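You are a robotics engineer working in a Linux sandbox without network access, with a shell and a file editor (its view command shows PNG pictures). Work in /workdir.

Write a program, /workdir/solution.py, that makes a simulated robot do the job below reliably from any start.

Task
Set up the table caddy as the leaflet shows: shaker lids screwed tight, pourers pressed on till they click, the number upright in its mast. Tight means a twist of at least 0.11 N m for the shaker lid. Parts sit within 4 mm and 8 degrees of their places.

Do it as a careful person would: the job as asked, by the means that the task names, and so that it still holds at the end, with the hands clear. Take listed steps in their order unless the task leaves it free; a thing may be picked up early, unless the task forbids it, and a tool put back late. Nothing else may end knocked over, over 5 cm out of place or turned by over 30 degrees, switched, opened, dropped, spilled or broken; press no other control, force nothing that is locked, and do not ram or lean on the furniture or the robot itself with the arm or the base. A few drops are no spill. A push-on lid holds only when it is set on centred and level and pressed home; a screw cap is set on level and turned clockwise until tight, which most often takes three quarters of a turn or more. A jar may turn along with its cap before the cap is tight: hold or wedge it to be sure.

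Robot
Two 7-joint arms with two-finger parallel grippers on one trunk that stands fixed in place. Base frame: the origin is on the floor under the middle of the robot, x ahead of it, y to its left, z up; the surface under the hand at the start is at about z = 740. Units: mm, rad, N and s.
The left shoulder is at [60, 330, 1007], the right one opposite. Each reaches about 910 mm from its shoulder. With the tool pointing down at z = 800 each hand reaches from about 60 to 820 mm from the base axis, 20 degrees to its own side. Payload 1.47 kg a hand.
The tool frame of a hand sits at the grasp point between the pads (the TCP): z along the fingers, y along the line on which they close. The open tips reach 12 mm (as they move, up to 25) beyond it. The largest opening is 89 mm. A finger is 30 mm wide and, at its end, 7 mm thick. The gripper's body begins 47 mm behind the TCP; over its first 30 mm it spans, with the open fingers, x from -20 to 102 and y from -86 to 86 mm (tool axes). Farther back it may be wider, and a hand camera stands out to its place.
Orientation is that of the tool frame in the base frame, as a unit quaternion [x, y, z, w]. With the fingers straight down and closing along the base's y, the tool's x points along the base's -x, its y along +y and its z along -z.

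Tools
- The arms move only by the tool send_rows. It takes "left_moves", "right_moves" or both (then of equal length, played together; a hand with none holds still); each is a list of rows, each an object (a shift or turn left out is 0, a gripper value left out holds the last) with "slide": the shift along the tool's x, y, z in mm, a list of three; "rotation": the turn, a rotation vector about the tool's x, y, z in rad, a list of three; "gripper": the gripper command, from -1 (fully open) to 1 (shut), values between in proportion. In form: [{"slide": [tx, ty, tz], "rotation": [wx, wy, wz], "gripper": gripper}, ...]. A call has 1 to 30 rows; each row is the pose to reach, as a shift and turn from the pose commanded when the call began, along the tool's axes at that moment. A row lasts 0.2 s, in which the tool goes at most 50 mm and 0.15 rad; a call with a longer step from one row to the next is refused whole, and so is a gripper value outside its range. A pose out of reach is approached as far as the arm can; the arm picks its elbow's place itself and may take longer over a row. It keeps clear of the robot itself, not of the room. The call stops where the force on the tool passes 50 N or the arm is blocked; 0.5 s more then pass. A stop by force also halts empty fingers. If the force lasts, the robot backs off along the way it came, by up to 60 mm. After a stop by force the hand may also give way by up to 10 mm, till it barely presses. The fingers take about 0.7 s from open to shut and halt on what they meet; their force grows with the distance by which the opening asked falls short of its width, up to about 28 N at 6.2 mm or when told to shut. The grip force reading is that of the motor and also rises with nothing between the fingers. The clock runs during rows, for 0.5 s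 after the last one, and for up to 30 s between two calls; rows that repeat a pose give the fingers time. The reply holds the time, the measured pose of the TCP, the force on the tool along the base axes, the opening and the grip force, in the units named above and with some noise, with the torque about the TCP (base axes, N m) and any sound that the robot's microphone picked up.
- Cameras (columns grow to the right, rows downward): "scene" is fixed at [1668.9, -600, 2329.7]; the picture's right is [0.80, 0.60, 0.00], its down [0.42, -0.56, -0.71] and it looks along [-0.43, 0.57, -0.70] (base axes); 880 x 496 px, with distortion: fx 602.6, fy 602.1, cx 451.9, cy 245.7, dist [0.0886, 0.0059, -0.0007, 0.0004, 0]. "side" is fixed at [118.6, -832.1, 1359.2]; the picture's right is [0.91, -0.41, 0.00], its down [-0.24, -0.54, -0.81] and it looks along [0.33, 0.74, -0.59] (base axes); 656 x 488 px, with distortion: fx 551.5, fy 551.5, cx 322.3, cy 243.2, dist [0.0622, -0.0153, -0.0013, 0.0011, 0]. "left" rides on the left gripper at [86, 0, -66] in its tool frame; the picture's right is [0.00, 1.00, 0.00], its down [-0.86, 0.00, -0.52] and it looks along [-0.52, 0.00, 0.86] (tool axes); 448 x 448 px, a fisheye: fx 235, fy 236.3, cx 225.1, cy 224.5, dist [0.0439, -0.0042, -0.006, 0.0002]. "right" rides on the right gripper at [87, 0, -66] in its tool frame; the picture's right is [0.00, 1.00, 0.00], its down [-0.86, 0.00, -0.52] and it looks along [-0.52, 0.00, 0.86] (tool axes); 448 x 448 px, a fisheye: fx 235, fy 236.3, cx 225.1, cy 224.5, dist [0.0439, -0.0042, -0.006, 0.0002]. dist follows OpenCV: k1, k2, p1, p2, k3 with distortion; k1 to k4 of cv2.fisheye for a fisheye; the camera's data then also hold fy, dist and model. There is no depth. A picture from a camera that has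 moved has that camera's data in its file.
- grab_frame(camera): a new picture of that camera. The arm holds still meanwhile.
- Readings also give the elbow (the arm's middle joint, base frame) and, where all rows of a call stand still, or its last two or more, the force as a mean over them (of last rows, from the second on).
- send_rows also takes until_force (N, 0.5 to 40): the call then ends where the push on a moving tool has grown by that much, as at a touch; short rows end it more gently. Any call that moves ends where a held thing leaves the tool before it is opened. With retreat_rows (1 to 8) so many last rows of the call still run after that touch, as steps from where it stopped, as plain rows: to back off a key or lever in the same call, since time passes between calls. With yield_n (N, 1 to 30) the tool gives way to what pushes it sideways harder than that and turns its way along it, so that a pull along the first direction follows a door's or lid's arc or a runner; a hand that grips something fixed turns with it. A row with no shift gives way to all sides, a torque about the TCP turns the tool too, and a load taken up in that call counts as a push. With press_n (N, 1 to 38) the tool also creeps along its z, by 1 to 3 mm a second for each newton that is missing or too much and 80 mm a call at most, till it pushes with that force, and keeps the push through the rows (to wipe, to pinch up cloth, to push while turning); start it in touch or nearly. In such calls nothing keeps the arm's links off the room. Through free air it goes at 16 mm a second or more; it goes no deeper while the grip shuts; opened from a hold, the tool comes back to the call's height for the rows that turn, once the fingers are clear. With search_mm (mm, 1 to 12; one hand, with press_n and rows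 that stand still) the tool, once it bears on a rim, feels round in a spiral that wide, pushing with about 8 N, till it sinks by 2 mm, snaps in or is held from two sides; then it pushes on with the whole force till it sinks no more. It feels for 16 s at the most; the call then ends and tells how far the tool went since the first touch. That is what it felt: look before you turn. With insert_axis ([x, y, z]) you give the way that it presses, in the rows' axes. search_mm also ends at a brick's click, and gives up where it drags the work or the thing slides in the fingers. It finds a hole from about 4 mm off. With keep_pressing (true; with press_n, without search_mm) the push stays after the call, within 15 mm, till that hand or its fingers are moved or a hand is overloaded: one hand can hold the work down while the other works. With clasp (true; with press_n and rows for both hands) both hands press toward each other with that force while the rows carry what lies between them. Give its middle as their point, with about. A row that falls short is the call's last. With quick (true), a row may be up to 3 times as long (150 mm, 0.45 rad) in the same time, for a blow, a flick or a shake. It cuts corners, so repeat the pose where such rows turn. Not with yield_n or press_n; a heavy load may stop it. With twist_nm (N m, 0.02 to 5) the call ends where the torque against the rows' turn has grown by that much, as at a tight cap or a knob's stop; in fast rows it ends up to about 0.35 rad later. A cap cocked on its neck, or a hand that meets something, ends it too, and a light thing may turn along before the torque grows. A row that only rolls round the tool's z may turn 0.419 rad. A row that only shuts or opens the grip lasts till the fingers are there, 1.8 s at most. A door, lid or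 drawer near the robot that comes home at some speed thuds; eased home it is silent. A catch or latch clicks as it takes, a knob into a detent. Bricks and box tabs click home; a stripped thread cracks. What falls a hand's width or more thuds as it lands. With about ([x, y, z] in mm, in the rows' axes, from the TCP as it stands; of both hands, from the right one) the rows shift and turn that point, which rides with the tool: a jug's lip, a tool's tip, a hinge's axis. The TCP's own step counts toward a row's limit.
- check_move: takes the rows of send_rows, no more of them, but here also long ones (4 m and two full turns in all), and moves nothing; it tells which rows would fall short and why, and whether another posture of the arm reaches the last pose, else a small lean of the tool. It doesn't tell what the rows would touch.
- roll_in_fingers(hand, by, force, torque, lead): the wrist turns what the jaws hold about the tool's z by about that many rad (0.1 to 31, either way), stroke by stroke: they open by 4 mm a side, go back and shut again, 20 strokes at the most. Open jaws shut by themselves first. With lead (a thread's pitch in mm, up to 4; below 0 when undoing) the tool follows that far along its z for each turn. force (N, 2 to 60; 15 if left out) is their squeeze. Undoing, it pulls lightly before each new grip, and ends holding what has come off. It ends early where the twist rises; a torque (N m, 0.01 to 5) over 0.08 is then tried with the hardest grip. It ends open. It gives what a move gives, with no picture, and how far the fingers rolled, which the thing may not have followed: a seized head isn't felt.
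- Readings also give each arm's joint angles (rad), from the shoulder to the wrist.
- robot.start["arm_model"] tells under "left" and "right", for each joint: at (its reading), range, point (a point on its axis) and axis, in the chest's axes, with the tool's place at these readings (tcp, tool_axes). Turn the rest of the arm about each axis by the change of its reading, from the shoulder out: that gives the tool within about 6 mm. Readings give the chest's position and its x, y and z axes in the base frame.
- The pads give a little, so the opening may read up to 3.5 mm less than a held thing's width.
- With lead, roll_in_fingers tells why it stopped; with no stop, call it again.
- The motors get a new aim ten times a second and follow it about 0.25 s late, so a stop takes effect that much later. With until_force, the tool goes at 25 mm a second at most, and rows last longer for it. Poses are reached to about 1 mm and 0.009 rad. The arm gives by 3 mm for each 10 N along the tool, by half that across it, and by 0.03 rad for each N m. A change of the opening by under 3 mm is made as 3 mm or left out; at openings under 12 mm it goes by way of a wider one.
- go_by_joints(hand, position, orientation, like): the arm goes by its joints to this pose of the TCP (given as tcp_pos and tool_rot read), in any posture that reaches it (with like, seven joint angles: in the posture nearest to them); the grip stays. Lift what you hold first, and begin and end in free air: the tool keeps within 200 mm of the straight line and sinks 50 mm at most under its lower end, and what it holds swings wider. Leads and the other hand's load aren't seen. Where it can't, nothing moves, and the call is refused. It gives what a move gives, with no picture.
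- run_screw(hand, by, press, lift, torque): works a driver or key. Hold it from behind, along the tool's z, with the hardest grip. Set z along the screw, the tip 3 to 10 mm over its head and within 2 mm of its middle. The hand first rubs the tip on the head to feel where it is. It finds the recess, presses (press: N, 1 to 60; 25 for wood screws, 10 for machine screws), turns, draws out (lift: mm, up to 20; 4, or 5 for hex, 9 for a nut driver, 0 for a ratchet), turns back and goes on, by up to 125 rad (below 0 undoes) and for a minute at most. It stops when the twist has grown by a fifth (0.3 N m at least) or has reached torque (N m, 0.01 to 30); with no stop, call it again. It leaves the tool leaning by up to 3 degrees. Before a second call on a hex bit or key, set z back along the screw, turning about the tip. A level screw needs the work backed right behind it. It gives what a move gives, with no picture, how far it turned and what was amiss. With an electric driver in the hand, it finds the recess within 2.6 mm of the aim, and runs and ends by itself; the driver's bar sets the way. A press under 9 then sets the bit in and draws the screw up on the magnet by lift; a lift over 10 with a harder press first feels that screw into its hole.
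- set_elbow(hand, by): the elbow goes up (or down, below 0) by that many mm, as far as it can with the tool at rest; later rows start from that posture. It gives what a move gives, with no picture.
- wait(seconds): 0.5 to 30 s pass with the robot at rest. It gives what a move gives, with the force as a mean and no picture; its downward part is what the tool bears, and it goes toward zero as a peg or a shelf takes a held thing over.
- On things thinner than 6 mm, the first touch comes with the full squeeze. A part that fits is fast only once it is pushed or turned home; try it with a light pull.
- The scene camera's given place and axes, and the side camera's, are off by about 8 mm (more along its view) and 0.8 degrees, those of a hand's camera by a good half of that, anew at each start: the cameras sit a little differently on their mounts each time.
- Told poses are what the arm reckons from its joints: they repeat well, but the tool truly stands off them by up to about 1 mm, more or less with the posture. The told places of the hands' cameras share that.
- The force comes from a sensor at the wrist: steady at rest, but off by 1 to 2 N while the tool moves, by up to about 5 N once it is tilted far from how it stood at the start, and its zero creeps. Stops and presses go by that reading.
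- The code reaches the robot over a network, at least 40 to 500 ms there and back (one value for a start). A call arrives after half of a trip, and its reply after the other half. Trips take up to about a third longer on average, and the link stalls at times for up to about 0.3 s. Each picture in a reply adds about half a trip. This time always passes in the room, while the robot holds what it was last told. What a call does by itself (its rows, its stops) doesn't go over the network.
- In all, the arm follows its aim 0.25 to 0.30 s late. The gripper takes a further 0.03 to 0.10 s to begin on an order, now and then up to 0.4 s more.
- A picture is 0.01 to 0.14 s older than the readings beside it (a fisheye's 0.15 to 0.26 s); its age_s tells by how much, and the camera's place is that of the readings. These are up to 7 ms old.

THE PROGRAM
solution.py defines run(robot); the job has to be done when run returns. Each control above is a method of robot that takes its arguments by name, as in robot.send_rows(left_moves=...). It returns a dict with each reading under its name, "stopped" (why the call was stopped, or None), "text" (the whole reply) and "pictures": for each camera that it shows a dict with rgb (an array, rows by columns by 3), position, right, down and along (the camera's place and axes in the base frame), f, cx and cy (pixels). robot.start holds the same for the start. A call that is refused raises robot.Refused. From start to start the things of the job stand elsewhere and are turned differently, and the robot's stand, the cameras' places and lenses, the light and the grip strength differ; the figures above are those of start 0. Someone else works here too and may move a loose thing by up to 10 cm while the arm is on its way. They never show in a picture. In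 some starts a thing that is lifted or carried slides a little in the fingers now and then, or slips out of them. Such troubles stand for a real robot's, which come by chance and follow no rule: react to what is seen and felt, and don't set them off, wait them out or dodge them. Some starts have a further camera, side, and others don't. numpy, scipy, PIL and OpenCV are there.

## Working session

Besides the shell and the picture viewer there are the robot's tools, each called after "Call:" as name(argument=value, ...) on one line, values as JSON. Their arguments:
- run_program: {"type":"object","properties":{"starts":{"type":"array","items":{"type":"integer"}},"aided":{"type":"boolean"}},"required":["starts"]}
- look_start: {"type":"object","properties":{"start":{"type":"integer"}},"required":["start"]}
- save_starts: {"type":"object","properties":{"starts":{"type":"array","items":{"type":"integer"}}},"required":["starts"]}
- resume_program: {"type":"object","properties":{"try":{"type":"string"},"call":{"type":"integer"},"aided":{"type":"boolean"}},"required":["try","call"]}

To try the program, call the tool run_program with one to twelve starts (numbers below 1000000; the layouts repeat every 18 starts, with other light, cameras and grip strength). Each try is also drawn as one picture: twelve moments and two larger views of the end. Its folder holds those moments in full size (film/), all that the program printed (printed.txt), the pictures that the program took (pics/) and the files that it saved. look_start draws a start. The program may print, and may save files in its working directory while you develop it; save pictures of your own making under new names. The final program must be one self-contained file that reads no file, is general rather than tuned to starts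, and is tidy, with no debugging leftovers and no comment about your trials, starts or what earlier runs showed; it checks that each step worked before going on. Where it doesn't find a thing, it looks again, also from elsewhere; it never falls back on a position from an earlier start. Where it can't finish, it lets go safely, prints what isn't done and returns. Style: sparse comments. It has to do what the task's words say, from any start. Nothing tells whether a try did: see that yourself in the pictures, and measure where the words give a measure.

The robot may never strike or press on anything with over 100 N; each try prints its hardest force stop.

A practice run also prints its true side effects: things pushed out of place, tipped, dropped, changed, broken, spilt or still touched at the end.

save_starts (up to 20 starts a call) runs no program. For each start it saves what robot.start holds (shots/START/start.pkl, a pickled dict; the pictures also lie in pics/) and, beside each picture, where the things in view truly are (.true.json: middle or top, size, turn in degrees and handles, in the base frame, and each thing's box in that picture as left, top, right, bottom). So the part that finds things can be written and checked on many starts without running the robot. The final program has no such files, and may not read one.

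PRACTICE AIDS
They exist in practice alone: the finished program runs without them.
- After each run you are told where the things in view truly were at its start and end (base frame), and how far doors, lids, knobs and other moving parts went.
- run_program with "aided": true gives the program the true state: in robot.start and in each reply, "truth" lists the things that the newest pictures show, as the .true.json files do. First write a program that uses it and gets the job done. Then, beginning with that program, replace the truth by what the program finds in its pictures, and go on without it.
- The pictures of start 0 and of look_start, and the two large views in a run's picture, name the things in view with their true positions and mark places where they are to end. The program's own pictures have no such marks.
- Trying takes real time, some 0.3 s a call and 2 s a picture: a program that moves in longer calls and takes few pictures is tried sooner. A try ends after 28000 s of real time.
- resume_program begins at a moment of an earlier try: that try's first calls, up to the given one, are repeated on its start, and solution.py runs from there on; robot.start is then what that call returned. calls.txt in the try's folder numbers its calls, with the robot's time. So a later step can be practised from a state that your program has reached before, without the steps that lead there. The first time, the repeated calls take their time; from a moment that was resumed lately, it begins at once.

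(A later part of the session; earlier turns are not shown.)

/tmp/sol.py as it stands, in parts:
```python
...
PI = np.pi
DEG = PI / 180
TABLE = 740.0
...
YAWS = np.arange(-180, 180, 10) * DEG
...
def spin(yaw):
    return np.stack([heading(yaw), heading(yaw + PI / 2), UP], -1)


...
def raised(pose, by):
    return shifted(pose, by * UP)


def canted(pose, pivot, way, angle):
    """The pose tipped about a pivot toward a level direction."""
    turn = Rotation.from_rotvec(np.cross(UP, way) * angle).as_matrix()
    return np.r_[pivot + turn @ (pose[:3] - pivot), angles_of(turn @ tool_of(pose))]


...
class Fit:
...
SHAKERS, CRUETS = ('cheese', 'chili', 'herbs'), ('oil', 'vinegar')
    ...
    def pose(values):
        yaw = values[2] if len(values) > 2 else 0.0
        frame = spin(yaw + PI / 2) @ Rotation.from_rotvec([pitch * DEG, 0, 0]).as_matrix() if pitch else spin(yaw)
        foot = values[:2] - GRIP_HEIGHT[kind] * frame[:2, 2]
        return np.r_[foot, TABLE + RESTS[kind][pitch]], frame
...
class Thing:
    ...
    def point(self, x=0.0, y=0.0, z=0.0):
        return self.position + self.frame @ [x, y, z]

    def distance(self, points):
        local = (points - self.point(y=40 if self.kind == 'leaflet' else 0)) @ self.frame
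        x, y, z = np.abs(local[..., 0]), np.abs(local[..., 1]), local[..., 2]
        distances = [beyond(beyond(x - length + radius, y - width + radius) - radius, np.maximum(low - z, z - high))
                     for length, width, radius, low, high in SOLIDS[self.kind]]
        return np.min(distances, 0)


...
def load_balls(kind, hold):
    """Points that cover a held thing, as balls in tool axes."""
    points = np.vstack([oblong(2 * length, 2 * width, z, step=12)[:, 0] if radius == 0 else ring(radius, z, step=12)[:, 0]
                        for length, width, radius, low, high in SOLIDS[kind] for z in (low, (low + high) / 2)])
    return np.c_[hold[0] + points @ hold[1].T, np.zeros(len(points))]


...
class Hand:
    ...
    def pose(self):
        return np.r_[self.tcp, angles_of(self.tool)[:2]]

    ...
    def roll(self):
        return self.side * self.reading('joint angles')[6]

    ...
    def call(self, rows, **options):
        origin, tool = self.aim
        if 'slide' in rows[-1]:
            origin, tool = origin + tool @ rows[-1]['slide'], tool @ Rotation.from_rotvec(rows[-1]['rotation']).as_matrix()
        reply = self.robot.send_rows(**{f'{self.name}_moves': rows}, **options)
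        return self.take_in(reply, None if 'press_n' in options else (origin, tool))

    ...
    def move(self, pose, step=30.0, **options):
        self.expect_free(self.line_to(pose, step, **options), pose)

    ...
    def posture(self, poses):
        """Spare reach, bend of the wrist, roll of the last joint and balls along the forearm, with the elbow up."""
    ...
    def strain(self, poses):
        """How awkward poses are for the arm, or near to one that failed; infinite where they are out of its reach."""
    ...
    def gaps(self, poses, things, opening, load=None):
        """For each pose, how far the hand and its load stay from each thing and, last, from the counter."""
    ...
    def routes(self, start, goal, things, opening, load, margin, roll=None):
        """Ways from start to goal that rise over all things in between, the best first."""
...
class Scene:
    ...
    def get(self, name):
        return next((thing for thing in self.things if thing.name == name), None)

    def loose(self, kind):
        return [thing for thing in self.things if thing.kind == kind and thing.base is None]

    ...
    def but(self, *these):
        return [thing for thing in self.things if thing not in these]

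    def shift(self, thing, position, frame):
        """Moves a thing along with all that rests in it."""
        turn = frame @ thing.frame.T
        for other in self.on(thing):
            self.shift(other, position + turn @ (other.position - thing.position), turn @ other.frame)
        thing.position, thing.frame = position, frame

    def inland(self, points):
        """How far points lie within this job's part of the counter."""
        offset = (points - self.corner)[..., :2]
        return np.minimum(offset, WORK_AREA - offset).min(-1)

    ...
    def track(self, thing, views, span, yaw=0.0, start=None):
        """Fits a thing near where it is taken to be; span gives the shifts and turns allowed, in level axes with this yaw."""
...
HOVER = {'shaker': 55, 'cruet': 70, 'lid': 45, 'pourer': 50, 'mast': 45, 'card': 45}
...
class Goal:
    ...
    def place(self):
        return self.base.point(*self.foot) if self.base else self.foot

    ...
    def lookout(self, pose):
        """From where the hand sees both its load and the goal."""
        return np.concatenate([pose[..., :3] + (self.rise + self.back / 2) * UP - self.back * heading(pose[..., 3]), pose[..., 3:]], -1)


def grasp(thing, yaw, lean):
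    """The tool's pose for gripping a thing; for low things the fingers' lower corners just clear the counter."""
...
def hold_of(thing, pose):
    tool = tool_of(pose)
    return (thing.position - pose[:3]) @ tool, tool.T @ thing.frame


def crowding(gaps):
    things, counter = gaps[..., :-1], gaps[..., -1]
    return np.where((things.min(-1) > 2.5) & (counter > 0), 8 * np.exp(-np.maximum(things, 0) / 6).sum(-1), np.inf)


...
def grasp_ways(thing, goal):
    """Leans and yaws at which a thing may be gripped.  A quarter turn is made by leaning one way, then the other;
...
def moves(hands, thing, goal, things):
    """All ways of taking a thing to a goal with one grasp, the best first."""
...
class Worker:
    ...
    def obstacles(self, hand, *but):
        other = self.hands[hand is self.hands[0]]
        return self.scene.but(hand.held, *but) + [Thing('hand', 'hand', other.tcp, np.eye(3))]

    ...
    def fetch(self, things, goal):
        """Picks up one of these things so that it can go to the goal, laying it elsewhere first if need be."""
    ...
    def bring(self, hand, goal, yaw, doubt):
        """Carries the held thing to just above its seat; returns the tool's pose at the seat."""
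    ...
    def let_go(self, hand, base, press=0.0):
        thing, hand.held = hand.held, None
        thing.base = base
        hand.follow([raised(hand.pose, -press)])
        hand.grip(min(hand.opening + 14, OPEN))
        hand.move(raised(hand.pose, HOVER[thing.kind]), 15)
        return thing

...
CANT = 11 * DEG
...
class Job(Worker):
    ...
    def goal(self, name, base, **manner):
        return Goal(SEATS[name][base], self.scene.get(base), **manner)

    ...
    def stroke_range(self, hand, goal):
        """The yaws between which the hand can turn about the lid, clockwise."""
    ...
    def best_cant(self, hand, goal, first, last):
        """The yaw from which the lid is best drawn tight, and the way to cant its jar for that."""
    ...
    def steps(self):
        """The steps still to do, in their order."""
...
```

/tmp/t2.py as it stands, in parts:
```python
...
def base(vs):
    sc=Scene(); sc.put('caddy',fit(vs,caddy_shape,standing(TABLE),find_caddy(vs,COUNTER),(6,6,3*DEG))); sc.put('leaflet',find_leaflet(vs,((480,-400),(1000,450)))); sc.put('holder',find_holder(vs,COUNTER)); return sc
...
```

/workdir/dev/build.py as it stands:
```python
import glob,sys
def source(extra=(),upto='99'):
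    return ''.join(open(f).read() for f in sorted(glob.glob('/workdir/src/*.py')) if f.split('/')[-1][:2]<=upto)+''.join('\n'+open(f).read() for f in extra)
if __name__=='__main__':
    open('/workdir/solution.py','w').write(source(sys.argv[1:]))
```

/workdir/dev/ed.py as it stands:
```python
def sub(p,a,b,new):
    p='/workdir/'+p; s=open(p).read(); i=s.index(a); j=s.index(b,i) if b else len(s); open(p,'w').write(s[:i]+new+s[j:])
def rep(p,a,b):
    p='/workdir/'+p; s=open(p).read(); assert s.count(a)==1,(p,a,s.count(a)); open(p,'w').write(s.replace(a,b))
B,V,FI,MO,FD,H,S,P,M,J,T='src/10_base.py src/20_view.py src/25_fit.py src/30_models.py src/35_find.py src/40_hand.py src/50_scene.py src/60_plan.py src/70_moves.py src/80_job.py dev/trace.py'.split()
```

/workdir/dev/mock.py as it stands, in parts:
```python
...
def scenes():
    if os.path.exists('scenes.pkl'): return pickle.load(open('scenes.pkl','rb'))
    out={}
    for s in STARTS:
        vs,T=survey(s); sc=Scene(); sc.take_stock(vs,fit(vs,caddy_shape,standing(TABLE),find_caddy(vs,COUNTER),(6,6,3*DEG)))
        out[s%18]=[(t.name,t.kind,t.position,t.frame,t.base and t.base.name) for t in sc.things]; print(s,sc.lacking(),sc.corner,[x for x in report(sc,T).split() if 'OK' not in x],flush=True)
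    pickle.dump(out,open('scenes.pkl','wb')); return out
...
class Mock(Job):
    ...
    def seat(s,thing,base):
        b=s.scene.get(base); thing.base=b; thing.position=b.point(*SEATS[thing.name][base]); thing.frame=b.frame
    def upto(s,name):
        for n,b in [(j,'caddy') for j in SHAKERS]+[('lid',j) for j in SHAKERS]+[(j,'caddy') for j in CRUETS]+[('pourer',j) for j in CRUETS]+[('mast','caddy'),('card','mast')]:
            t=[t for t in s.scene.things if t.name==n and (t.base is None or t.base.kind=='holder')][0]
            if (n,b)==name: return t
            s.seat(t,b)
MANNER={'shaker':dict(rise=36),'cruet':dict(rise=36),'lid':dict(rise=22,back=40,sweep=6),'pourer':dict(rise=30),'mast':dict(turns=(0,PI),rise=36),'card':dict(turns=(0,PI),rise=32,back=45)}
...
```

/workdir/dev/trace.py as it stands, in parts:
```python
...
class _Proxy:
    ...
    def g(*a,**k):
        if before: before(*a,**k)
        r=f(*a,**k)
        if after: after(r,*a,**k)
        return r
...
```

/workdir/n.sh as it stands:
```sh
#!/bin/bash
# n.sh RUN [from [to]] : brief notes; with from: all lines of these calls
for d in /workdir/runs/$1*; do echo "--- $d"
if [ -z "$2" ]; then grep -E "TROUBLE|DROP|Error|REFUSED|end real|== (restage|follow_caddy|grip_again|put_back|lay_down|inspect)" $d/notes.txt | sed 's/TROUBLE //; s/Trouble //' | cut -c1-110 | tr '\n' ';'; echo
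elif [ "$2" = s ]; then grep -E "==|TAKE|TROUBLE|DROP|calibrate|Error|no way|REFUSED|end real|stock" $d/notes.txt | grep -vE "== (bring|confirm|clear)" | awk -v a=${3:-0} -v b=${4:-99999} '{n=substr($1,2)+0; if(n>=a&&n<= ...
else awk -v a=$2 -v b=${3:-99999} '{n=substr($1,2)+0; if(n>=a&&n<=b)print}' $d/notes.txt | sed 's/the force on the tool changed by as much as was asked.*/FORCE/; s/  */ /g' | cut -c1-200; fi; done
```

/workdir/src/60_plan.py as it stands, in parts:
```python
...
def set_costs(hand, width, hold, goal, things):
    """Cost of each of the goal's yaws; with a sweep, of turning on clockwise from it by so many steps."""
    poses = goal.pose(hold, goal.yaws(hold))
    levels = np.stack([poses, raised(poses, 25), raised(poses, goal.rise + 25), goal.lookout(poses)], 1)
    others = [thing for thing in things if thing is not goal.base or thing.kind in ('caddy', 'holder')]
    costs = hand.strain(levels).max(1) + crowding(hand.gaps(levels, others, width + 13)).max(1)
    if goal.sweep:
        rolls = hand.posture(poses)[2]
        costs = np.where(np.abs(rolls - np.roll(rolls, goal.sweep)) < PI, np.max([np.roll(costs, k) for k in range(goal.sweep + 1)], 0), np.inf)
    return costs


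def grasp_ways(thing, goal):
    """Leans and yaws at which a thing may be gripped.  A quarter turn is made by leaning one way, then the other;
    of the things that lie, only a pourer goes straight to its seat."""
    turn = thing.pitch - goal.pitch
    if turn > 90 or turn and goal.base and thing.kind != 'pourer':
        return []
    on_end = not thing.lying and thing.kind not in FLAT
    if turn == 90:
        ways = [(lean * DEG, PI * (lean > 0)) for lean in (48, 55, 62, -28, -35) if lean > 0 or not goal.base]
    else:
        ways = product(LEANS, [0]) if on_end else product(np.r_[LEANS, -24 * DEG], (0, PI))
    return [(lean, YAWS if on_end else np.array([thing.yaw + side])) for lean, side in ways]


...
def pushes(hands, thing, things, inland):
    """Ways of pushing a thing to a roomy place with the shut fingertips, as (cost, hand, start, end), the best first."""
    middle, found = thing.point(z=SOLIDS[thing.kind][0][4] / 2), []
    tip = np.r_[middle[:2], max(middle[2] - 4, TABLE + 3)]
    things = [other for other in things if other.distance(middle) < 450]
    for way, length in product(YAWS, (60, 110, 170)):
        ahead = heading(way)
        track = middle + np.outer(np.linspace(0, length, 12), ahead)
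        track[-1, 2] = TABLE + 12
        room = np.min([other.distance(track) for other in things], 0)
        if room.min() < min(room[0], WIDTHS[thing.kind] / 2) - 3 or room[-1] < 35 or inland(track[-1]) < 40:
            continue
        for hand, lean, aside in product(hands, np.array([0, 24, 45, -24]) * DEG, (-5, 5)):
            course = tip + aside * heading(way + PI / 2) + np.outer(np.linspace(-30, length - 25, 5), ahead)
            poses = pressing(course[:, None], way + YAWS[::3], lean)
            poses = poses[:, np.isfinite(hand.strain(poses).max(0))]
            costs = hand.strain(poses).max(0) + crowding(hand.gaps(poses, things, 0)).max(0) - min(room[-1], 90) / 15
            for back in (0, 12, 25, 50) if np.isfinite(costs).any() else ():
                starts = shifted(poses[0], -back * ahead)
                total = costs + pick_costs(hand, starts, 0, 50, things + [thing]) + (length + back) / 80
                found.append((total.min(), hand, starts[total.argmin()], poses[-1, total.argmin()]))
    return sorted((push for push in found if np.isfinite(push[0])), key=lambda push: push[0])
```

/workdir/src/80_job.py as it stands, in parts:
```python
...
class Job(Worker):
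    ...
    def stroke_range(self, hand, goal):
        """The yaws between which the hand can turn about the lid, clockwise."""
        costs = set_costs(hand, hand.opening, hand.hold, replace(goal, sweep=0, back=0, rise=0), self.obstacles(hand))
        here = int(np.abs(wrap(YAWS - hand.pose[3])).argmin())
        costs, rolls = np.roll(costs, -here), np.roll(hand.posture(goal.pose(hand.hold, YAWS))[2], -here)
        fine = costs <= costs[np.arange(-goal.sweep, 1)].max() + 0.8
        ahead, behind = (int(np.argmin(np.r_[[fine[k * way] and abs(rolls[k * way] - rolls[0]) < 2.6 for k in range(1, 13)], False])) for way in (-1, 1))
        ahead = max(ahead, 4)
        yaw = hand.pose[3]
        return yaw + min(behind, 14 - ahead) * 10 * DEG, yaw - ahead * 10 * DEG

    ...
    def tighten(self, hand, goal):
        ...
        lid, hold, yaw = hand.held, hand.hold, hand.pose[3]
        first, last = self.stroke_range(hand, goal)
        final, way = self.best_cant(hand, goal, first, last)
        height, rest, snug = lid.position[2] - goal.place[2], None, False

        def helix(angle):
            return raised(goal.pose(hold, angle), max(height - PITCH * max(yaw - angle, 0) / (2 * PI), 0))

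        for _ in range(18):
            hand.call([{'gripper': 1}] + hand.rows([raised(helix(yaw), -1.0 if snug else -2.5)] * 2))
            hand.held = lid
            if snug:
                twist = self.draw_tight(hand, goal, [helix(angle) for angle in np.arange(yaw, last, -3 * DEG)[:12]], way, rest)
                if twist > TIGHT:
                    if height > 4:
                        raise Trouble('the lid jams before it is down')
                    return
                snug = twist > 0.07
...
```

```bash
cd /workdir && ./n.sh 040; ./n.sh 040_start137 s 100 480 | cut -c1-100 | uniq -f2 -c | head -50; grep stock runs/040_start137/notes.txt | grep -o "lid[^ ]*\|^\[[0-9]*" | tr '\n' ' '
```

```text
--- /workdir/runs/040_start137
[152 246s] == restage lid ;[152 246s] == restage lid ;[152 246s] == restage lid ;[168 286s] no grasp takes the lid to its place;[235 375s] == restage lid ;[235 375s] == restage lid ;[235 375s] == restage lid ;[246 428s] no grasp takes the lid to its place;[315 514s] == restage lid ;[315 514s] == restage lid ;[315 514s] == restage lid ;[324 564s] no grasp takes the lid to its place;[391 647s] == restage lid ;[391 647s] == restage lid ;[391 647s] == restage lid ;[403 702s] no grasp takes the lid to its place;[469 785s] == restage lid ;[469 785s] == restage lid ;[469 785s] == restage lid ;[479 833s] no grasp takes the lid to its place;[548 918s] == restage lid ;[548 918s] == restage lid ;[548 918s] == restage lid ;[557 968s] no grasp takes the lid to its place;[625 1056s] not found: lid;[689 1166s] == restage lid ;[689 1166s] == restage lid ;[689 1166s] == restage lid ;[700 1219s] no grasp takes the lid to its place;[706 1229s] end real 1521;
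--- /workdir/runs/040_start138
[491 830s] == restage pourer ;[615 1021s] == inspect;[633 1044s] end real 1436;
--- /workdir/runs/040_start139
[225 376s] == restage lid ;[326 555s] == restage lid ;[475 806s] == restage pourer ;[557 932s] == restage pourer ;[699 1153s] == inspect;[723 1185s] end real 1603;
--- /workdir/runs/040_start140
[167 291s] Lost the lid is not where it was;[586 1076s] == restage pourer ;[714 1294s] == inspect;[732 1322s] end real 1734;
--- /workdir/runs/040_start143
[618 1015s] == inspect;[636 1039s] end real 1456;
--- /workdir/runs/040_start144
[169 314s] the lid slipped out of the hand;[377 732s] == restage lid ;[377 732s] == restage lid ;[404 792s] == restage lid ;[416 813s] Lost the lid is not where it was;[484 912s] == restage lid ;[484 912s] == restage lid ;[509 986s] == restage lid ;[696 1336s] == restage pourer ;[823 1559s] == inspect;[839 1584s] end real 2036;
--- /workdir/runs/040_start145
[429 818s] == restage pourer ;[499 938s] == restage pourer ;[648 1205s] == inspect;[666 1233s] end real 1666;
      1 --- /workdir/runs/040_start137
      1 [102 171s] TAKE chili left cost 5.3 yaw -80 lean 24 set -60
      1 [127 209s] == seat_jar herbs
      1 [127 209s] TAKE herbs left cost 4.4 yaw -50 lean 16 set -60
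      1 [152 246s] == screw_lid cheese
      3 [152 246s] == restage lid 
      1 [152 246s] == shift_clear lid
      1 [152 246s] == push_clear lid
      1 [168 286s] TROUBLE Trouble no grasp takes the lid to its place
      1 [235 375s] stock [] caddy(690,-72) shelf(1280,14) cabinet(250,-906) leaflet(831,116) holder(697,-281
      1 [235 375s] == screw_lid cheese
      3 [235 375s] == restage lid 
      1 [235 375s] == shift_clear lid
      1 [235 375s] == push_clear lid
      1 [246 428s] TROUBLE Trouble no grasp takes the lid to its place
      1 [315 514s] stock [] caddy(690,-72) shelf(1280,14) cabinet(250,-906) leaflet(831,116) holder(697,-282
      1 [315 514s] == screw_lid cheese
      3 [315 514s] == restage lid 
      1 [315 514s] == shift_clear lid
      1 [315 514s] == push_clear lid
      1 [324 564s] TROUBLE Trouble no grasp takes the lid to its place
      1 [391 647s] stock [] caddy(690,-72) shelf(1280,14) cabinet(250,-906) leaflet(831,116) holder(697,-281
      1 [391 647s] == screw_lid cheese
      3 [391 647s] == restage lid 
      1 [391 647s] == shift_clear lid
      1 [391 647s] == push_clear lid
      1 [403 702s] TROUBLE Trouble no grasp takes the lid to its place
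      1 [469 785s] stock [] caddy(690,-72) shelf(1280,14) cabinet(250,-906) leaflet(831,116) holder(697,-281
      1 [469 785s] == screw_lid cheese
      3 [469 785s] == restage lid 
      1 [469 785s] == shift_clear lid
      1 [469 785s] == push_clear lid
      1 [479 833s] TROUBLE Trouble no grasp takes the lid to its place
[71 lid(850,-203) lid(572,-269) lid(744,-418) [235 lid(744,-418) lid(857,-247) lid(572,-269) [315 lid(571,-270) lid/180(854,-247) lid(705,-465) [391 lid(706,-466) lid(858,-247) lid(578,-320) [469 lid(755,-485) lid(857,-247) lid(578,-320) [548 lid(770,-446) lid(858,-247) lid(578,-320) [625 lid'] lid(813,-401) lid(858,-247) [689 lid(812,-401) lid(857,-246) lid(578,-320) 
```

```bash
cd /workdir/dev && grep "TAKE lid" ../runs/038_start119/notes.txt | head -3; cat > /tmp/q.py <<'EOF'
from mock import *
SC=scenes(); j=Mock(SC[11]); t=j.upto(('lid','cheese')); goal=j.goal('lid','cheese',rise=22,back=40,sweep=0)
things=j.scene.but(t)
for h in j.hands:
  for lean in (-24,-16,-8,0,8,16,24,32,40):
    hold=hold_of(t,grasp(t,0.,lean*DEG)); o=''
    poses=goal.pose(hold,YAWS); levels=np.stack([poses,raised(poses,25),raised(poses,goal.rise+25),goal.lookout(poses)],1)
    others=[x for x in things if x is not goal.base]; g=h.gaps(levels,others,59.7); st=h.strain(levels)
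    for k in range(36):
        bad=g[k,:3,:-1].min(0)
        o+='.' if not np.isfinite(st[k,:3]).all() else others[bad.argmin()].name[0].upper() if bad.min()<2.5 else ',' if not np.isfinite(st[k,3]) else others[g[k,3,:-1].argmin()].name[0] if g[k,3,:-1].min()<2.5 else str(min(9,int(st[k].max()+crowding(g[k]).max())))
    print(h.name[0],'%3d'%lean,o)
EOF
PYTHONPATH=.:$PYTHONPATH python3 /tmp/q.py
```

```text
[162 255s] TAKE lid right cost 5.9 yaw 50 lean 32 set 60
[188 302s] TAKE lid left cost 10.7 yaw 50 lean 32 set -10
[273 461s] TAKE lid right cost 5.5 yaw 100 lean 16 set 100
l -24 ....................................
l -16 ....................................
l  -8 ....................................
l   0 ....................................
l   8 ....................................
l  16 ....................................
l  24 ....................................
l  32 ...........212234MM.................
l  40 ..........112,..,6MM................
r -24 ....66MMMM54.................mm2227M
r -16 ....44MMMM52................mmm324MM
r  -8 ....56MMMMM22..............3mmm538MM
r   0 ....,,MMMM62124MMMM66mm621125mm,,MMM
r   8 .........,311126MMMM4mmm1002mm,.....
r  16 ..........,10013MMMM6mmm1002m,......
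r  24 ...........100126MMMMmmm1112m,......
r  32 ...........100124M....MMMMMMM.......
r  40 ...........20024........MMMMM.......
```

```bash
cd /workdir/dev && cat > /tmp/e.py <<'EOF'
from ed import *
sub(P,"    costs = hand.strain(levels).max(1) + crowding(hand.gaps(levels, others, width + 13)).max(1)","def grasp_ways",'''    strain, crowded = hand.strain(levels), crowding(hand.gaps(levels, others, width + 13))
    costs = strain.max(1) + crowded.max(1)
    if goal.sweep:
        rolls, seated = hand.posture(poses)[2], strain[:, :2].max(1) + crowded[:, :2].max(1)
        turned = [np.where(np.abs(rolls - np.roll(rolls, k)) < PI, np.roll(seated, k), np.inf) for k in range(2 * goal.sweep)]
        costs = np.maximum(costs, np.minimum(np.max(turned, 0), np.max(turned[:goal.sweep + 1], 0) + 2.5))
    return costs


''')
rep(P,"with a sweep, of turning on clockwise from it by so many steps.","with a sweep, of turning on clockwise by so many steps at least.")
rep(J,"sweep=6","sweep=4")
rep(J,"ahead = max(ahead, 4)","ahead = max(ahead, goal.sweep)")
rep(J,"for _ in range(18):\n            hand.call([{'gripper': 1}]","for _ in range(26):\n            hand.call([{'gripper': 1}]")
rep('dev/mock.py',"sweep=6","sweep=4")
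EOF
PYTHONPATH=.:$PYTHONPATH python3 /tmp/e.py; cat moved.py | head -20; cd ..; ./n.sh 040_start140 160 168 | cut -c1-130; grep stock runs/040_start140/notes.txt | grep -o "lid[^ ]*\|^\[[0-9]*" | tr '\n' ' ';  ./n.sh 040_start144 s 140 530 | cut -c1-90; grep stock runs/040_start144/notes.txt | grep -o "lid[^ ]*\|^\[[0-9]*" | tr '\n' ' '
```

```text
from h import *
import os
def jumps(d):
    L=pickle.load(open(d+'/log.pkl','rb')); last={}; out=[]
    for i,e in enumerate(L):
        for t in e.get('truth') or []:
            n=t['name']; c=np.array(t['centre'],float)
            if n in('shaker lid','pourer'):
                P=last.setdefault(n,[])
                if not any(np.linalg.norm(c-p)<6 for p in P):
                    if len(P)>=(3 if n=='shaker lid' else 2) and c[2]<757 and np.linalg.norm(c[:2]-e['state'][e['cam']+'_tcp_pos'][:2])>25: out.append((i,e['state'].get('clock'),n,'new',c.tolist()))
                    P.append(c)
            else:
                if n in last and np.linalg.norm(c-last[n][0])>6 and abs(c[2]-last[n][0][2])<2 and c[2]<817 and n in('table caddy','number holder') or (n in last and np.linalg.norm(c-last[n][0])>6 and c[2] in(777,793) and last[n][0][2]==c[2]): out.append((last[n][1],i,e['state'].get('clock'),n,(c-last[n][0]).tolist(),t.get('yaw')))
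                last[n]=(c,i)
    return out
for d in sorted(sum((glob.glob(f'/workdir/runs/{r}*') for r in sys.argv[1:]),[])):
    if os.path.exists(d+'/log.pkl'):
        j=jumps(d)
        if j: print(d[14:],j)
--- /workdir/runs/040_start140
[160 278s] > l 6 [ 636.6 -109.6 857.2] -100.1 24.2 F [-1.1, 0.5, 0.1] Tz 0.09 w 62.1 j 0.4 0.9 0.3 1.1 0.2 1.0 -1.3 
[161 278s] look 27
[161 278s] fit 99 caddy v 27 (6, 6, 0, 0, 0, 4) score 0.66 seen 0.23 d [ 0.2 -0.2 0. ] 
[161 278s] fit 100 caddy v 27 (2.5, 2.5, 2.5, 0, 0, 0.6666666666666666) score 0.66 seen 0.23 d [ 0.2 -0.2 -0.1] 
[161 278s] fit 101 caddy v 27 (2.5, 2.5, 2.5, 0, 0, 0.6666666666666666) score 0.66 seen 0.23 d [ 0.2 -0.3 -0.2] 
[161 278s] fit 102 herbs v 27 (4, 4, 0, 0, 0, 0) score 0.57 seen 1.00 d [ 0.5 -0.1 0. ] 
[161 278s] == screw_lid cheese
[161 278s] TAKE lid left cost 0.8 yaw -140 lean 0 set -50
[162 281s] > l 1 {'g': -0.48} [ 636.6 -109.5 857. ] -100.1 24.1 F [-1.1, 0.4, 0.1] Tz 0.09 w 65.9 j 0.4 0.9 0.3 1.1 0.2 1.0 -1.3 
[163 283s] > l 4 [ 636.7 -109.5 893.2] -100.1 24.2 F [-1.0, 0.7, -0.1] Tz 0.07 w 65.9 j 0.4 0.9 0.3 1.0 0.2 1.1 -1.3 
[164 285s] > l 0 {'off': 0.8} [566.5 -40.8 890.7] -122.9 10.1 F [-0.4, 0.1, -0.1] Tz 0.01 w 65.9 j 0.5 0.6 0.1 1.4 0.1 1.1 -1.6 
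[165 287s] > l 0 {'off': 1.0} [515.4 11. 883.4] -139.8 0.1 F [-0.3, 0.1, 0.0] Tz 0.01 w 65.9 j 0.6 0.4 0.0 1.8 -0.0 1.0 -1.8 
[166 291s] > l 17 {'until_force': 12} [514.6 11.3 809.7] -139.8 0.1 F [-0.1, 0.1, 0.0] Tz 0.0 w 65.9 j 0.6 0.5 0.0 1.9 -0.0 0.8 -1
[167 291s] look 28
[167 291s] fit 103 lid v 28 (12, 12, 0, 0, 0, 6) score -0.13 seen 1.00 d [ 4.5 -11.5 0. ] 
[167 291s] fit 104 lid v 28 (2.5, 2.5, 2.5, 0, 0, 1.0) score -0.10 seen 1.00 d [-2.9 -0.7 1.3] 
[167 291s] fit 105 lid v 28 (2.5, 2.5, 2.5, 0, 0, 1.0) score -0.13 seen 1.00 d [ 3.8 -9.8 -3.2] 
[167 291s] TROUBLE Lost the lid is not where it was
[167 291s] == clear
[168 294s] > l 6 [514.9 10.7 854.8] -139.8 0.1 F [-0.2, 0.1, -0.3] Tz 0.0 w 65.9 j 0.6 0.4 0.1 1.8 -0.0 0.9 -1.8 
[70 lid(498,-184) lid(514,11) lid(568,-222) [229 lid(498,-184) lid(568,-222) lid(496,-47) --- /workdir/runs/040_start144
[154 283s] == screw_lid cheese
[154 283s] TAKE lid right cost 1.6 yaw 0 lean -8 set 20
[169 314s] TROUBLE Trouble the lid slipped out of the hand
[234 410s] stock [] caddy(351,-108) shelf(1036,14) cabinet(6,-906) leaflet(597,27) holder(
[234 410s] == screw_lid cheese
[237 446s]   no way lid left cost 1.7 yaw -60 lean 8 set 30
[237 446s]   no way lid left cost 1.8 yaw -80 lean 8 set 30
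[237 446s] TAKE lid right cost 1.9 yaw -20 lean -8 set 20
[255 480s] == tighten right 
[284 554s] == draw_tight right    
[298 574s] == screw_lid chili
[303 583s] TAKE lid left cost 3.0 yaw -40 lean 8 set 20
[324 621s] == tighten left 
[357 703s] == draw_tight left    
[377 732s] == screw_lid herbs
[377 732s] == restage lid 
[377 732s] == restage lid 
[382 745s] TAKE lid right cost 5.2 yaw -10 lean -35 set 280
[394 770s] == put_down right  
[404 792s] == restage lid 
[404 792s] TAKE lid right cost 1.3 yaw 100 lean 48 set 80
[416 813s] TROUBLE Lost the lid is not where it was
[484 912s] stock [] caddy(351,-110) shelf(1036,14) cabinet(6,-906) leaflet(597,27) holder(
[484 912s] == screw_lid herbs
[484 912s] == restage lid 
[484 912s] == restage lid 
[484 912s] TAKE lid right cost 1.9 yaw 80 lean 62 set 100
[500 969s] == put_down right  
[509 986s] == restage lid 
[509 986s] TAKE lid right cost 1.3 yaw 100 lean 48 set 80
[521 1007s] == put_down right  
[69 lid(323,-335) lid(412,-291) lid(580,-235) [234 lid(324,-336) lid(413,-291) lid/180(558,-332) [484 lid*(424,-84) lid*(356,-75) lid/180(613,-364) 
```

```bash
cd /workdir/dev && cat > m4.py <<'EOF'
from mock import *
SC=scenes()
def outline(t): return t.position+load_balls(t.kind,(np.zeros(3),np.eye(3)))[:,:3]@t.frame.T
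def gap(sc,t):
    p=outline(t); p[:,2]=TABLE+8
    return min(o.distance(p).min() for o in sc.things if o is not t and not o.base), sc.inland(p).min()
ORDER=[(j,'caddy') for j in SHAKERS]+[('lid',j) for j in SHAKERS]+[(j,'caddy') for j in CRUETS]+[('pourer',j) for j in CRUETS]+[('mast','caddy'),('card','mast')]
def make(seed):
    rng=np.random.default_rng(seed); job=Mock(SC[seed%18]); sc=job.scene
    for rep in range(2 if seed>=18 else 0):
      for t in [t for t in sc.things if not t.base and t.kind not in('shelf','cabinet','leaflet')]:
        p,F=t.position,t.frame; big=t.kind in('caddy','holder')
        for _ in range(30):
            sc.shift(t,p+np.r_[rng.normal(0,25 if big else 45,2),0],spin(rng.normal(0,7*DEG if big else 2))@F); g,e=gap(sc,t)
            if g>25 and e>0 and t.position[0]<min(850,sc.corner[0]+430) and (t.kind!='caddy' or t.position[0]<700): break
        else: sc.shift(t,p,F)
    return job
def play(job):
    o=''; worst=0
    for name in ORDER:
        sc=job.scene; ts=sc.loose(name[0]) if name[0] in('lid','pourer') else [sc.get(name[0])]; goal=job.goal(*name,**MANNER[ts[0].kind]); job.log=[]
        try:
            m=job.fetch(ts,goal); p=job.bring(m.hand,goal,m.set_yaw,0); m.hand.move(p); t=m.thing
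            if t.kind=='lid':
                a,b=job.stroke_range(m.hand,goal); y,w=job.best_cant(m.hand,goal,a,b)
                e=np.array([canted(goal.pose(m.hand.hold,x),goal.base.point(z=12),w,CANT) for x in(y,y-33*DEG)]); sp,be=m.hand.posture(e)[:2]; g=m.hand.gaps(e,job.obstacles(m.hand,goal.base),47).min()
                if sp.min()<3 or g<1 or be.min()<.1: o+=f' cant {name[1]} spare {sp.min():.0f} bend {be.min():.2f} gap {g:.0f};'
            job.let_go(m.hand,goal.base); worst=max(worst,m.cost)
        except Trouble as e:
            o+=f" FAIL {name} {e} {' '.join(job.log)};"; t=ts[0]
            for h in job.hands:
                if h.held: t=h.held; h.held=None
        job.seat(t,name[1])
    return o+' worst %.0f'%worst
Mock.push_clear=lambda s,t:s.log.append('PUSH')
if __name__=='__main__':
  for seed in range(*map(int,sys.argv[1:])):
    job=make(seed); c=job.scene.get('caddy'); h=job.scene.get('holder'); t0=time.time()
    print(seed,'c',c.position[:2].round(),round(c.yaw/DEG),'h',h.position[:2].round(),play(job),'%.0fs'%(time.time()-t0),flush=True)
EOF
export OMP_NUM_THREADS=1 OPENBLAS_NUM_THREADS=1; (python3 m4.py 0 126 2 > /tmp/m4a.txt 2>&1 &); (python3 m4.py 1 126 2 > /tmp/m4b.txt 2>&1 &) ; sleep 570; cat /tmp/m4?.txt | wc -l; grep -h "FAIL\|cant\|Error" /tmp/m4?.txt; head -3 /tmp/m4a.txt
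```

```text
122
32 c [684. -39.] -80 h [ 667. -283.]  FAIL ('mast', 'caddy') no grasp takes the mast to its place ; FAIL ('card', 'mast') no grasp takes the card to its place ; worst 4 12s
122 c [683. -33.] -85 h [ 681. -292.]  FAIL ('card', 'mast') no grasp takes the card to its place ; worst 4 13s
25 c [566.  37.] 132 h [ 733. -274.]  FAIL ('lid', 'herbs') no grasp takes the lid to its place PUSH; worst 4 8s
53 c [687.   9.] -83 h [ 757. -308.]  FAIL ('mast', 'caddy') no grasp takes the mast to its place ; FAIL ('card', 'mast') no grasp takes the card to its place ; worst 3 7s
57 c [440. -42.] 87 h [ 502. -284.]  FAIL ('pourer', 'vinegar') no grasp takes the pourer to its place PUSH; worst 3 11s
63 c [673. -19.] -72 h [ 658. -261.]  FAIL ('card', 'mast') no grasp takes the card to its place ; worst 5 12s
111 c [465. -25.] 77 h [ 481. -293.]  FAIL ('pourer', 'vinegar') no grasp takes the pourer to its place PUSH; worst 2 9s
0 c [ 349. -108.] 173 h [ 498. -291.]  worst 5 9s
2 c [580.  45.] 3 h [ 729. -293.]  worst 2 12s
4 c [419. -41.] -150 h [ 437. -260.]  worst 2 10s
```

```bash
cd /workdir/dev && cat > m5.py <<'EOF'
from m4 import *
for arg in sys.argv[1:]:
    seed,*name=arg.split(','); j=make(int(seed)); t=j.upto(tuple(name)); goal=j.goal(*name,**{**MANNER[t.kind],'sweep':0}); things=j.scene.but(t); print(arg,goal.place.round(),t.position.round(),round(t.yaw/DEG),'leaflet',j.scene.get('leaflet').position[:2].round(),j.scene.corner[:2])
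    def code(h,levels,others,w,n):
        g=h.gaps(levels,others,w); st=h.strain(levels); o=''
        for k in range(len(levels)):
            bad=g[k,:n,:-1].min(0); sp,be,ro,_=h.posture(levels[k,:n])
            o+=('.' if sp.min()<6 else '~' if be.min()<.25 else '@') if not np.isfinite(st[k,:n]).all() else others[bad.argmin()].name[:4].replace('leaf','f')[0].upper() if bad.min()<2.5 else '_' if g[k,:,-1].min()<0 else ',' if not np.isfinite(st[k]).all() else others[g[k,-1,:-1].argmin()].name[0] if g[k,-1,:-1].min()<2.5 else str(min(9,int(st[k].max()+crowding(g[k]).max())))
        return o
    for h in j.hands:
      line_=''
      for lean,yaws in grasp_ways(t,goal):
        ps=grasp(t,yaws,lean); hold=hold_of(t,ps[0]); poses=goal.pose(hold,goal.yaws(hold))
        a=code(h,ps[:,None]+np.outer([0,25,HOVER[t.kind]+25],[0,0,1,0,0]),things,t.jaws,3) if len(ps)==1 else ''
        b=code(h,np.stack([poses,raised(poses,25),raised(poses,goal.rise+25),goal.lookout(poses)],1),[x for x in things if x is not goal.base or x.kind=='caddy'],t.width+13,3)
        line_+='%d:%s>%s'%(round(lean/DEG),a,b)+(' ' if len(b)<9 else '\n  ')
      print(h.name[0],line_.strip())
EOF
python3 m5.py 32,mast,caddy 63,card,mast 25,lid,herbs 57,pourer,vinegar
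```

```text
32,mast,caddy [721. -33. 748.] [ 694. -247.  745.] -127 leaflet [802.  -4.] [ 422. -536.]
l 0:.>.. 0:.>.. 8:.>.. 8:.>.. 16:.>.. 16:.>.. 24:.>1. 24:.>.1 32:.>0. 32:.>.0 -8:.>.. -8:.>.. -16:.>.. -16:.>.. -24:.>.2 -24:.>2.
r 0:1>.. 0:0>.. 8:1>.. 8:0>.. 16:.>.. 16:0>.. 24:.>.. 24:0>.. 32:.>.. 32:0>.. -8:0>.. -8:1>.. -16:0>.. -16:.>.. -24:0>.. -24:.>..
63,card,mast [708.  -8. 876.] [ 668. -300.  745.] -75 leaflet [800.  -6.] [ 422. -536.]
l 0:.>.. 0:.>.. 8:.>.. 8:.>.. 16:.>2. 16:.>.2 24:.>0. 24:.>.0 32:.>0. 32:.>.0 -8:.>.. -8:.>.. -16:.>., -16:.>,. -24:.>., -24:.>,.
r 0:0>.. 0:0>.. 8:0>.. 8:0>.. 16:0>.. 16:0>.. 24:0>.. 24:0>.. 32:0>.. 32:1>.. -8:0>.. -8:0>.. -16:0>.. -16:0>.. -24:0>.. -24:0>..
25,lid,herbs [546. 111. 810.] [ 800. -230.  740.] -102 leaflet [808.  31.] [ 422. -536.]
l 0:>468L7LL53100000000247L7LL5311111@@@@
  8:>457L6665310000000124665LL5311112@@@@
  16:>457L64664211111123467557L5311112@@@@
  24:>468L646642112~~~~~~7765LL5311112@@@@
  32:>,9LL64543222~~~~~~~~~65LLL421124@@@@
  -8:>46775LL52100000000246L6665321111@@@@
  -16:>677657L52100000000246L6466421122@@@@
r 0:>479@@@@85311000001247L7LL63100000012
  8:>,,,@@@@,,,3100000124665LL53100000123
  16:>..........,2100001356557L521000001,,
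  24:>...........,20000146767LL63100001,..
  32:>............,0000136~~~~~~6310001...
  -8:>468@@@@74210000001357L77764210000012
  -16:>468@@@@74210000112..........21000012
57,pourer,vinegar [406.  28. 842.] [ 245. -290.  755.] 94 leaflet [592.  19.] [ 218. -536.]
l 48:~>~~10001PPPPLLLLL31110000012~~~~~~~~~
  55:~>~210000PPPP62211000000000012~~~~~~~~
  62:~>2100000PPPP20000000000000012~~~~~~~~
r 48:0>~~~~~~~~~~PLLLLL31111122211000000001
  55:1>~~~~~~~~~~P7221100000001100000000001
  62:1>2~~~~~~~~PP3000000000000000000000001
```

```bash
cd /workdir/dev && grep -l follow_caddy ../runs/*/notes.txt; cat > /tmp/q.py <<'EOF'
from m4 import *
for seed in 57,111:
    j=make(seed); t=j.upto(('pourer','vinegar')); goal=j.goal('pourer','vinegar',rise=30)
    for t in [t]:
      ms=moves(j.hands,t,goal,j.scene.but(t)); print(seed,t.position.round(),round(t.yaw/DEG),len(ms))
      for m in ms[:2]:
        h=m.hand; pick=grasp(t,m.yaw,m.lean); hover=raised(pick,50); hold=hold_of(t,pick); end=goal.pose(hold,m.set_yaw); ob=j.obstacles(h)
        a=h.routes(h.pose,hover,ob,t.jaws,None,22,h.roll); b=h.routes(hover,goal.lookout(end),j.obstacles(h,t),t.width,load_balls(t.kind,hold),14)
        print(h.name,round(m.cost,1),np.degrees([m.yaw,m.lean,m.set_yaw]).round(),len(a),len(b),np.round(h.posture(hover)[:3],2),[(o.name,int(g)) for o,g in zip(ob,h.gaps(hover,ob,49)) if g<60])
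EOF
PYTHONPATH=.:$PYTHONPATH python3 /tmp/q.py
```

```text
../runs/033_start4/notes.txt
../runs/035_start36/notes.txt
../runs/035_start47/notes.txt
../runs/036_start101/notes.txt
57 [ 245. -290.  755.] 94 3
right 2.3 [274.  48. 150.] 2 1 [417.55   1.07  -2.3 ] [('pourer', 32)]
right 2.5 [274.  55. 150.] 2 1 [397.32   1.12  -2.33] [('pourer', 32)]
111 [ 339. -247.  755.] 111 3
right 1.7 [291.  48. 150.] 2 3 [378.52   0.83  -2.01] [('pourer', 32)]
right 2.0 [291.  55. 150.] 2 2 [364.08   0.88  -2.05] [('pourer', 58), ('pourer', 32)]
```

```bash
cd /workdir/dev && for r in 033_start4 035_start36 035_start47 036_start101; do echo $r; grep -B3 -m1 follow_caddy ../runs/$r/notes.txt | head -1 | cut -c1-130; grep -o "caddy([^ ]*" ../runs/$r/notes.txt | tr '\n' ' '; echo; done; cat > /tmp/q.py <<'EOF'
from m4 import *
for seed in 57,111:
    j=make(seed); t=j.upto(('pourer','oil')); goal=j.goal('pourer','vinegar',rise=30); j.seat([p for p in j.scene.loose('pourer') if p is not t][0],'oil')
    print(seed,t.position.round(),round(t.yaw/DEG),[(o.name,o.position[:2].round()) for o in j.scene.but(t) if o.distance(t.position)<70])
    h=j.hands[1]; ob=j.scene.but(t); o=''
    for side in 0,PI:
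      for lean in (-35,-24,-16,-8,0,8,16,24,32,40,48,62):
        p=grasp(t,t.yaw+side,lean*DEG); L=p+np.outer([0,25,75],[0,0,1,0,0]); g=h.gaps(L,ob,t.jaws)[:,:-1].min(0); o+=f' {lean}:{h.strain(L).max():.0f}{ob[g.argmin()].name[:4]}{g.min():.0f}'
      o+='\n'
    print(o)
EOF
PYTHONPATH=.:$PYTHONPATH python3 /tmp/q.py
```

```text
033_start4
[479 819s]   HELD 132 oil v 72 0.53 0.56 0.26 0.31 0.40 0.44 d [ 2.4 -0.5  3.2] err [0.  1.  2.7] tilt 0.2/0

035_start36
[606 1237s]   fit 247 caddy v 87 (12, 12, 0, 0, 0, 4) score 0.70 seen 0.07 d [1.1 1.5 0. ] err [-1.6 -0.5  0. ] tilt 0.0/0
caddy(348,-108) caddy(349,-109) caddy(349,-109) caddy(348,-106) caddy(348,-106) caddy(348,-106) caddy(348,-106) 
035_start47
[148 263s]   fit 45 caddy v 30 (12, 12, 0, 0, 0, 4) score 0.42 seen 0.15 d [ 0.2 -5.5  0. ] err [5. 1. 0.] tilt 0.0/0
caddy(690,-71) caddy(691,-71) caddy(684,-71) caddy(677,-70) caddy(677,-70) caddy(677,-70) caddy(677,-70) 
036_start101
[73 134s]   fit 33 caddy v 15 (2.5, 2.5, 2.5, 0, 0, 0.6666666666666666) score 0.64 seen 0.08 d [ 0.8 -1.8  0.9] 
caddy(691,-72) caddy(691,-72) caddy(691,-72) caddy(690,-66) caddy(689,-66) caddy(689,-65) caddy(689,-66) caddy(689,-66) caddy(689,-66) 
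57 [ 568. -260.  755.] -86 [('holder', array([ 502., -284.])), ('mast', array([ 502., -239.]))]
 -35:0card-1 -24:0card-0 -16:0mast-3 -8:0mast-6 0:0mast-7 8:0mast-7 16:0mast-7 24:0mast-8 32:0mast-8 40:0mast-8 48:0mast-9 62:0mast-9
 -35:0mast-8 -24:0mast-8 -16:0mast-7 -8:0mast-7 0:0mast-7 8:0mast-6 16:0mast-3 24:0card-0 32:0card-1 40:0card-1 48:0card-1 62:0card-0

111 [ 598. -254.  755.] 24 [('leaflet', array([592.,  19.]))]
 -35:2leaf-47 -24:0leaf-15 -16:0leaf-12 -8:0leaf-9 0:0leaf-6 8:1leaf-2 16:infleaf3 24:infleaf9 32:infmast-2 40:infmast-22 48:infmast-24 62:infmast-23
 -35:infmast-10 -24:infmast-3 -16:infmast1 -8:infmast9 0:infmast15 8:infleaf9 16:infleaf3 24:infleaf-15 32:infleaf-42 40:infleaf-54 48:infleaf-63 62:infleaf-73
```

```bash
cd /workdir/dev && cat > /tmp/e.py <<'EOF'
from ed import *
rep(P,"crowding(hand.gaps(poses, things, 0)).max(0) - min(room[-1], 90) / 15","crowding(hand.gaps(poses, things, 0)).max(0) - gain")
rep(P,"        for hand, lean, aside in product(hands, np.array([0, 24, 45, -24])","        gain = min(room[-1], 90) / 15 - max(track[-1, 0] - 600, 0) / 40\n        for hand, lean, aside in product(hands, np.array([0, 24, 45, -24])")
EOF
PYTHONPATH=.:$PYTHONPATH python3 /tmp/e.py; cd ..; python3 dev/build.py dev/trace.py; cp -r src src_v7
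```

```text
(no output)
```

Call:
run_program(starts=[155,146,147,148,149,150,151,152,153,154,159,160])

```text
start 155: the simulator could not run this start; take another

start 146: the simulator could not run this start; take another

start 147: the program ran to its end; ended at 1970 s after 1069 calls; force stops 0; side effects: none; picture: runs/041_start147/film.png
truly, at the start (base frame, mm): table caddy middle [498.0, -48.0, 756.0], turned 88.0 degrees; cheese shaker middle [489.0, 168.0, 777.0], turned 15.0 degrees; chili shaker middle [412.0, 196.0, 777.0], turned -75.0 degrees; herb shaker middle [283.0, 123.0, 777.0], turned 125.0 degrees; oil cruet middle [359.0, 62.0, 793.0], turned 22.0 degrees; vinegar cruet middle [310.0, 210.0, 793.0], turned 14.0 degrees; number mast middle [505.0, -220.0, 815.0], turned -90.0 degrees; table number card middle [505.0, -305.0, 776.0], turned -90.0 degrees; shaker lid middle [330.0, -439.0, 749.0], turned -76.0 degrees; shaker lid middle [376.0, -269.0, 749.0], turned 50.0 degrees; shaker lid middle [328.0, -33.0, 749.0], turned 146.0 degrees; pourer middle [269.0, -279.0, 755.0], turned -43.0 degrees; pourer middle [627.0, -269.0, 755.0], turned 25.0 degrees; number holder middle [505.0, -265.0, 751.0], turned -90.0 degrees; caddy leaflet middle [688.0, 18.0, 873.0], turned -91.0 degrees; pump knob middle [440.0, 435.0, 751.0], turned -90.0 degrees
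truly, at the end (base frame, mm): table caddy middle [498.0, -48.0, 756.0], turned 89.0 degrees; cheese shaker middle [533.0, -116.0, 785.0], turned 168.0 degrees; chili shaker middle [532.0, -48.0, 785.0], turned -147.0 degrees; herb shaker middle [533.0, 20.0, 785.0], turned 77.0 degrees; oil cruet middle [460.0, -114.0, 801.0], turned 21.0 degrees; vinegar cruet middle [463.0, 22.0, 801.0], turned 14.0 degrees; number mast middle [462.0, -47.0, 818.0], turned -91.0 degrees; table number card middle [461.0, -47.0, 907.0], turned -91.0 degrees; shaker lid middle [533.0, 20.0, 819.0], turned -154.0 degrees; shaker lid middle [533.0, -116.0, 819.0], turned -17.0 degrees; shaker lid middle [532.0, -48.0, 819.0], turned -81.0 degrees; pourer middle [460.0, -114.0, 863.0], turned 127.0 degrees; pourer middle [463.0, 22.0, 863.0], turned -157.0 degrees; portion collar middle [340.0, 480.0, 746.0], turned -90.0 degrees; portion collar middle [340.0, 545.0, 746.0], turned -90.0 degrees; pump knob middle [440.0, 435.0, 751.0], turned -90.0 degrees
Trouble: the left hand was stopped: out of reach
Trouble: the left hand was stopped: out of reach
Trouble: the left hand was stopped: out of reach
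Trouble: the pourer is not where it was
Trouble: the pourer is not where it was

start 148: the simulator could not run this start; take another

start 149: the simulator could not run this start; take another

start 150: the simulator could not run this start; take another

start 151: the program ran to its end; ended at 1270 s after 609 calls; force stops 0; side effects: none; picture: runs/041_start151/film.png
truly, at the start (base frame, mm): table caddy middle [555.0, 10.0, 756.0], turned 152.0 degrees; cheese shaker middle [512.0, 208.0, 777.0], turned 1.0 degrees; chili shaker middle [686.0, 284.0, 777.0], turned -38.0 degrees; herb shaker middle [658.0, 205.0, 777.0], turned -74.0 degrees; oil cruet middle [737.0, 82.0, 793.0], turned -31.0 degrees; vinegar cruet middle [741.0, -21.0, 793.0], turned 54.0 degrees; number mast middle [716.0, -255.0, 815.0], turned -91.0 degrees; table number card middle [715.0, -340.0, 776.0], turned -91.0 degrees; shaker lid middle [619.0, -186.0, 749.0], turned -92.0 degrees; shaker lid middle [849.0, -277.0, 749.0], turned -2.0 degrees; shaker lid middle [697.0, -474.0, 749.0], turned 106.0 degrees; pourer middle [604.0, -290.0, 755.0], turned -43.0 degrees; pourer middle [478.0, -166.0, 755.0], turned -38.0 degrees
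truly, at the end (base frame, mm): table caddy middle [555.0, 11.0, 756.0], turned 151.0 degrees; cheese shaker middle [630.0, 8.0, 785.0], turned 162.0 degrees; chili shaker middle [571.0, 41.0, 785.0], turned -63.0 degrees; herb shaker middle [513.0, 73.0, 785.0], turned -109.0 degrees; oil cruet middle [597.0, -55.0, 801.0], turned -111.0 degrees; vinegar cruet middle [479.0, 13.0, 801.0], turned -16.0 degrees; number mast middle [537.0, -22.0, 818.0], turned -29.0 degrees; table number card middle [538.0, -22.0, 907.0], turned -29.0 degrees; shaker lid middle [630.0, 8.0, 819.0], turned -117.0 degrees; shaker lid middle [513.0, 73.0, 819.0], turned 109.0 degrees; shaker lid middle [571.0, 41.0, 819.0], turned -110.0 degrees; pourer middle [479.0, 13.0, 863.0], turned 150.0 degrees; pourer middle [597.0, -55.0, 863.0], turned -82.0 degrees; portion collar middle [540.0, 480.0, 746.0], turned -90.0 degrees; portion collar middle [540.0, 545.0, 746.0], turned -90.0 degrees; guide bush middle [550.0, 620.0, 747.0], turned -90.0 degrees

start 152: the simulator could not run this start; take another

start 153: the simulator could not run this start; take another

start 154: the simulator could not run this start; take another

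start 159: the simulator could not run this start; take another

start 160: the simulator could not run this start; take another
```

```bash
cd /workdir; ls -d runs/04*; ls runs/041_start155 2>/dev/null; diff -rq src src_v7; ./n.sh 041_start147; ./n.sh 041_start151
```

```text
runs/040_start137
runs/040_start138
runs/040_start139
runs/040_start140
runs/040_start143
runs/040_start144
runs/040_start145
runs/041_start146
runs/041_start147
runs/041_start148
runs/041_start149
runs/041_start150
runs/041_start151
runs/041_start152
runs/041_start153
runs/041_start154
runs/041_start155
runs/041_start159
runs/041_start160
notes.txt
pics
printed.txt
solution.py
--- /workdir/runs/041_start147
[471 902s] == restage pourer ;[509 973s] REFUSED go_by_joints it found no way there; nothing moved;[510 974s] the left hand was stopped: out of reach;[579 1096s] REFUSED go_by_joints it found no way there; nothing moved;[580 1098s] the left hand was stopped: out of reach;[650 1223s] REFUSED go_by_joints it found no way there; nothing moved;[651 1225s] the left hand was stopped: out of reach;[713 1318s] == restage pourer ;[725 1358s] Lost the pourer is not where it was;[786 1447s] == restage pourer ;[811 1514s] == restage pourer ;[843 1569s] Lost the pourer is not where it was;[910 1667s] == restage pourer ;[1048 1940s] == inspect;[1066 1970s] end real 3140;
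--- /workdir/runs/041_start151
[586 1227s] == inspect;[609 1270s] end real 2312;
```

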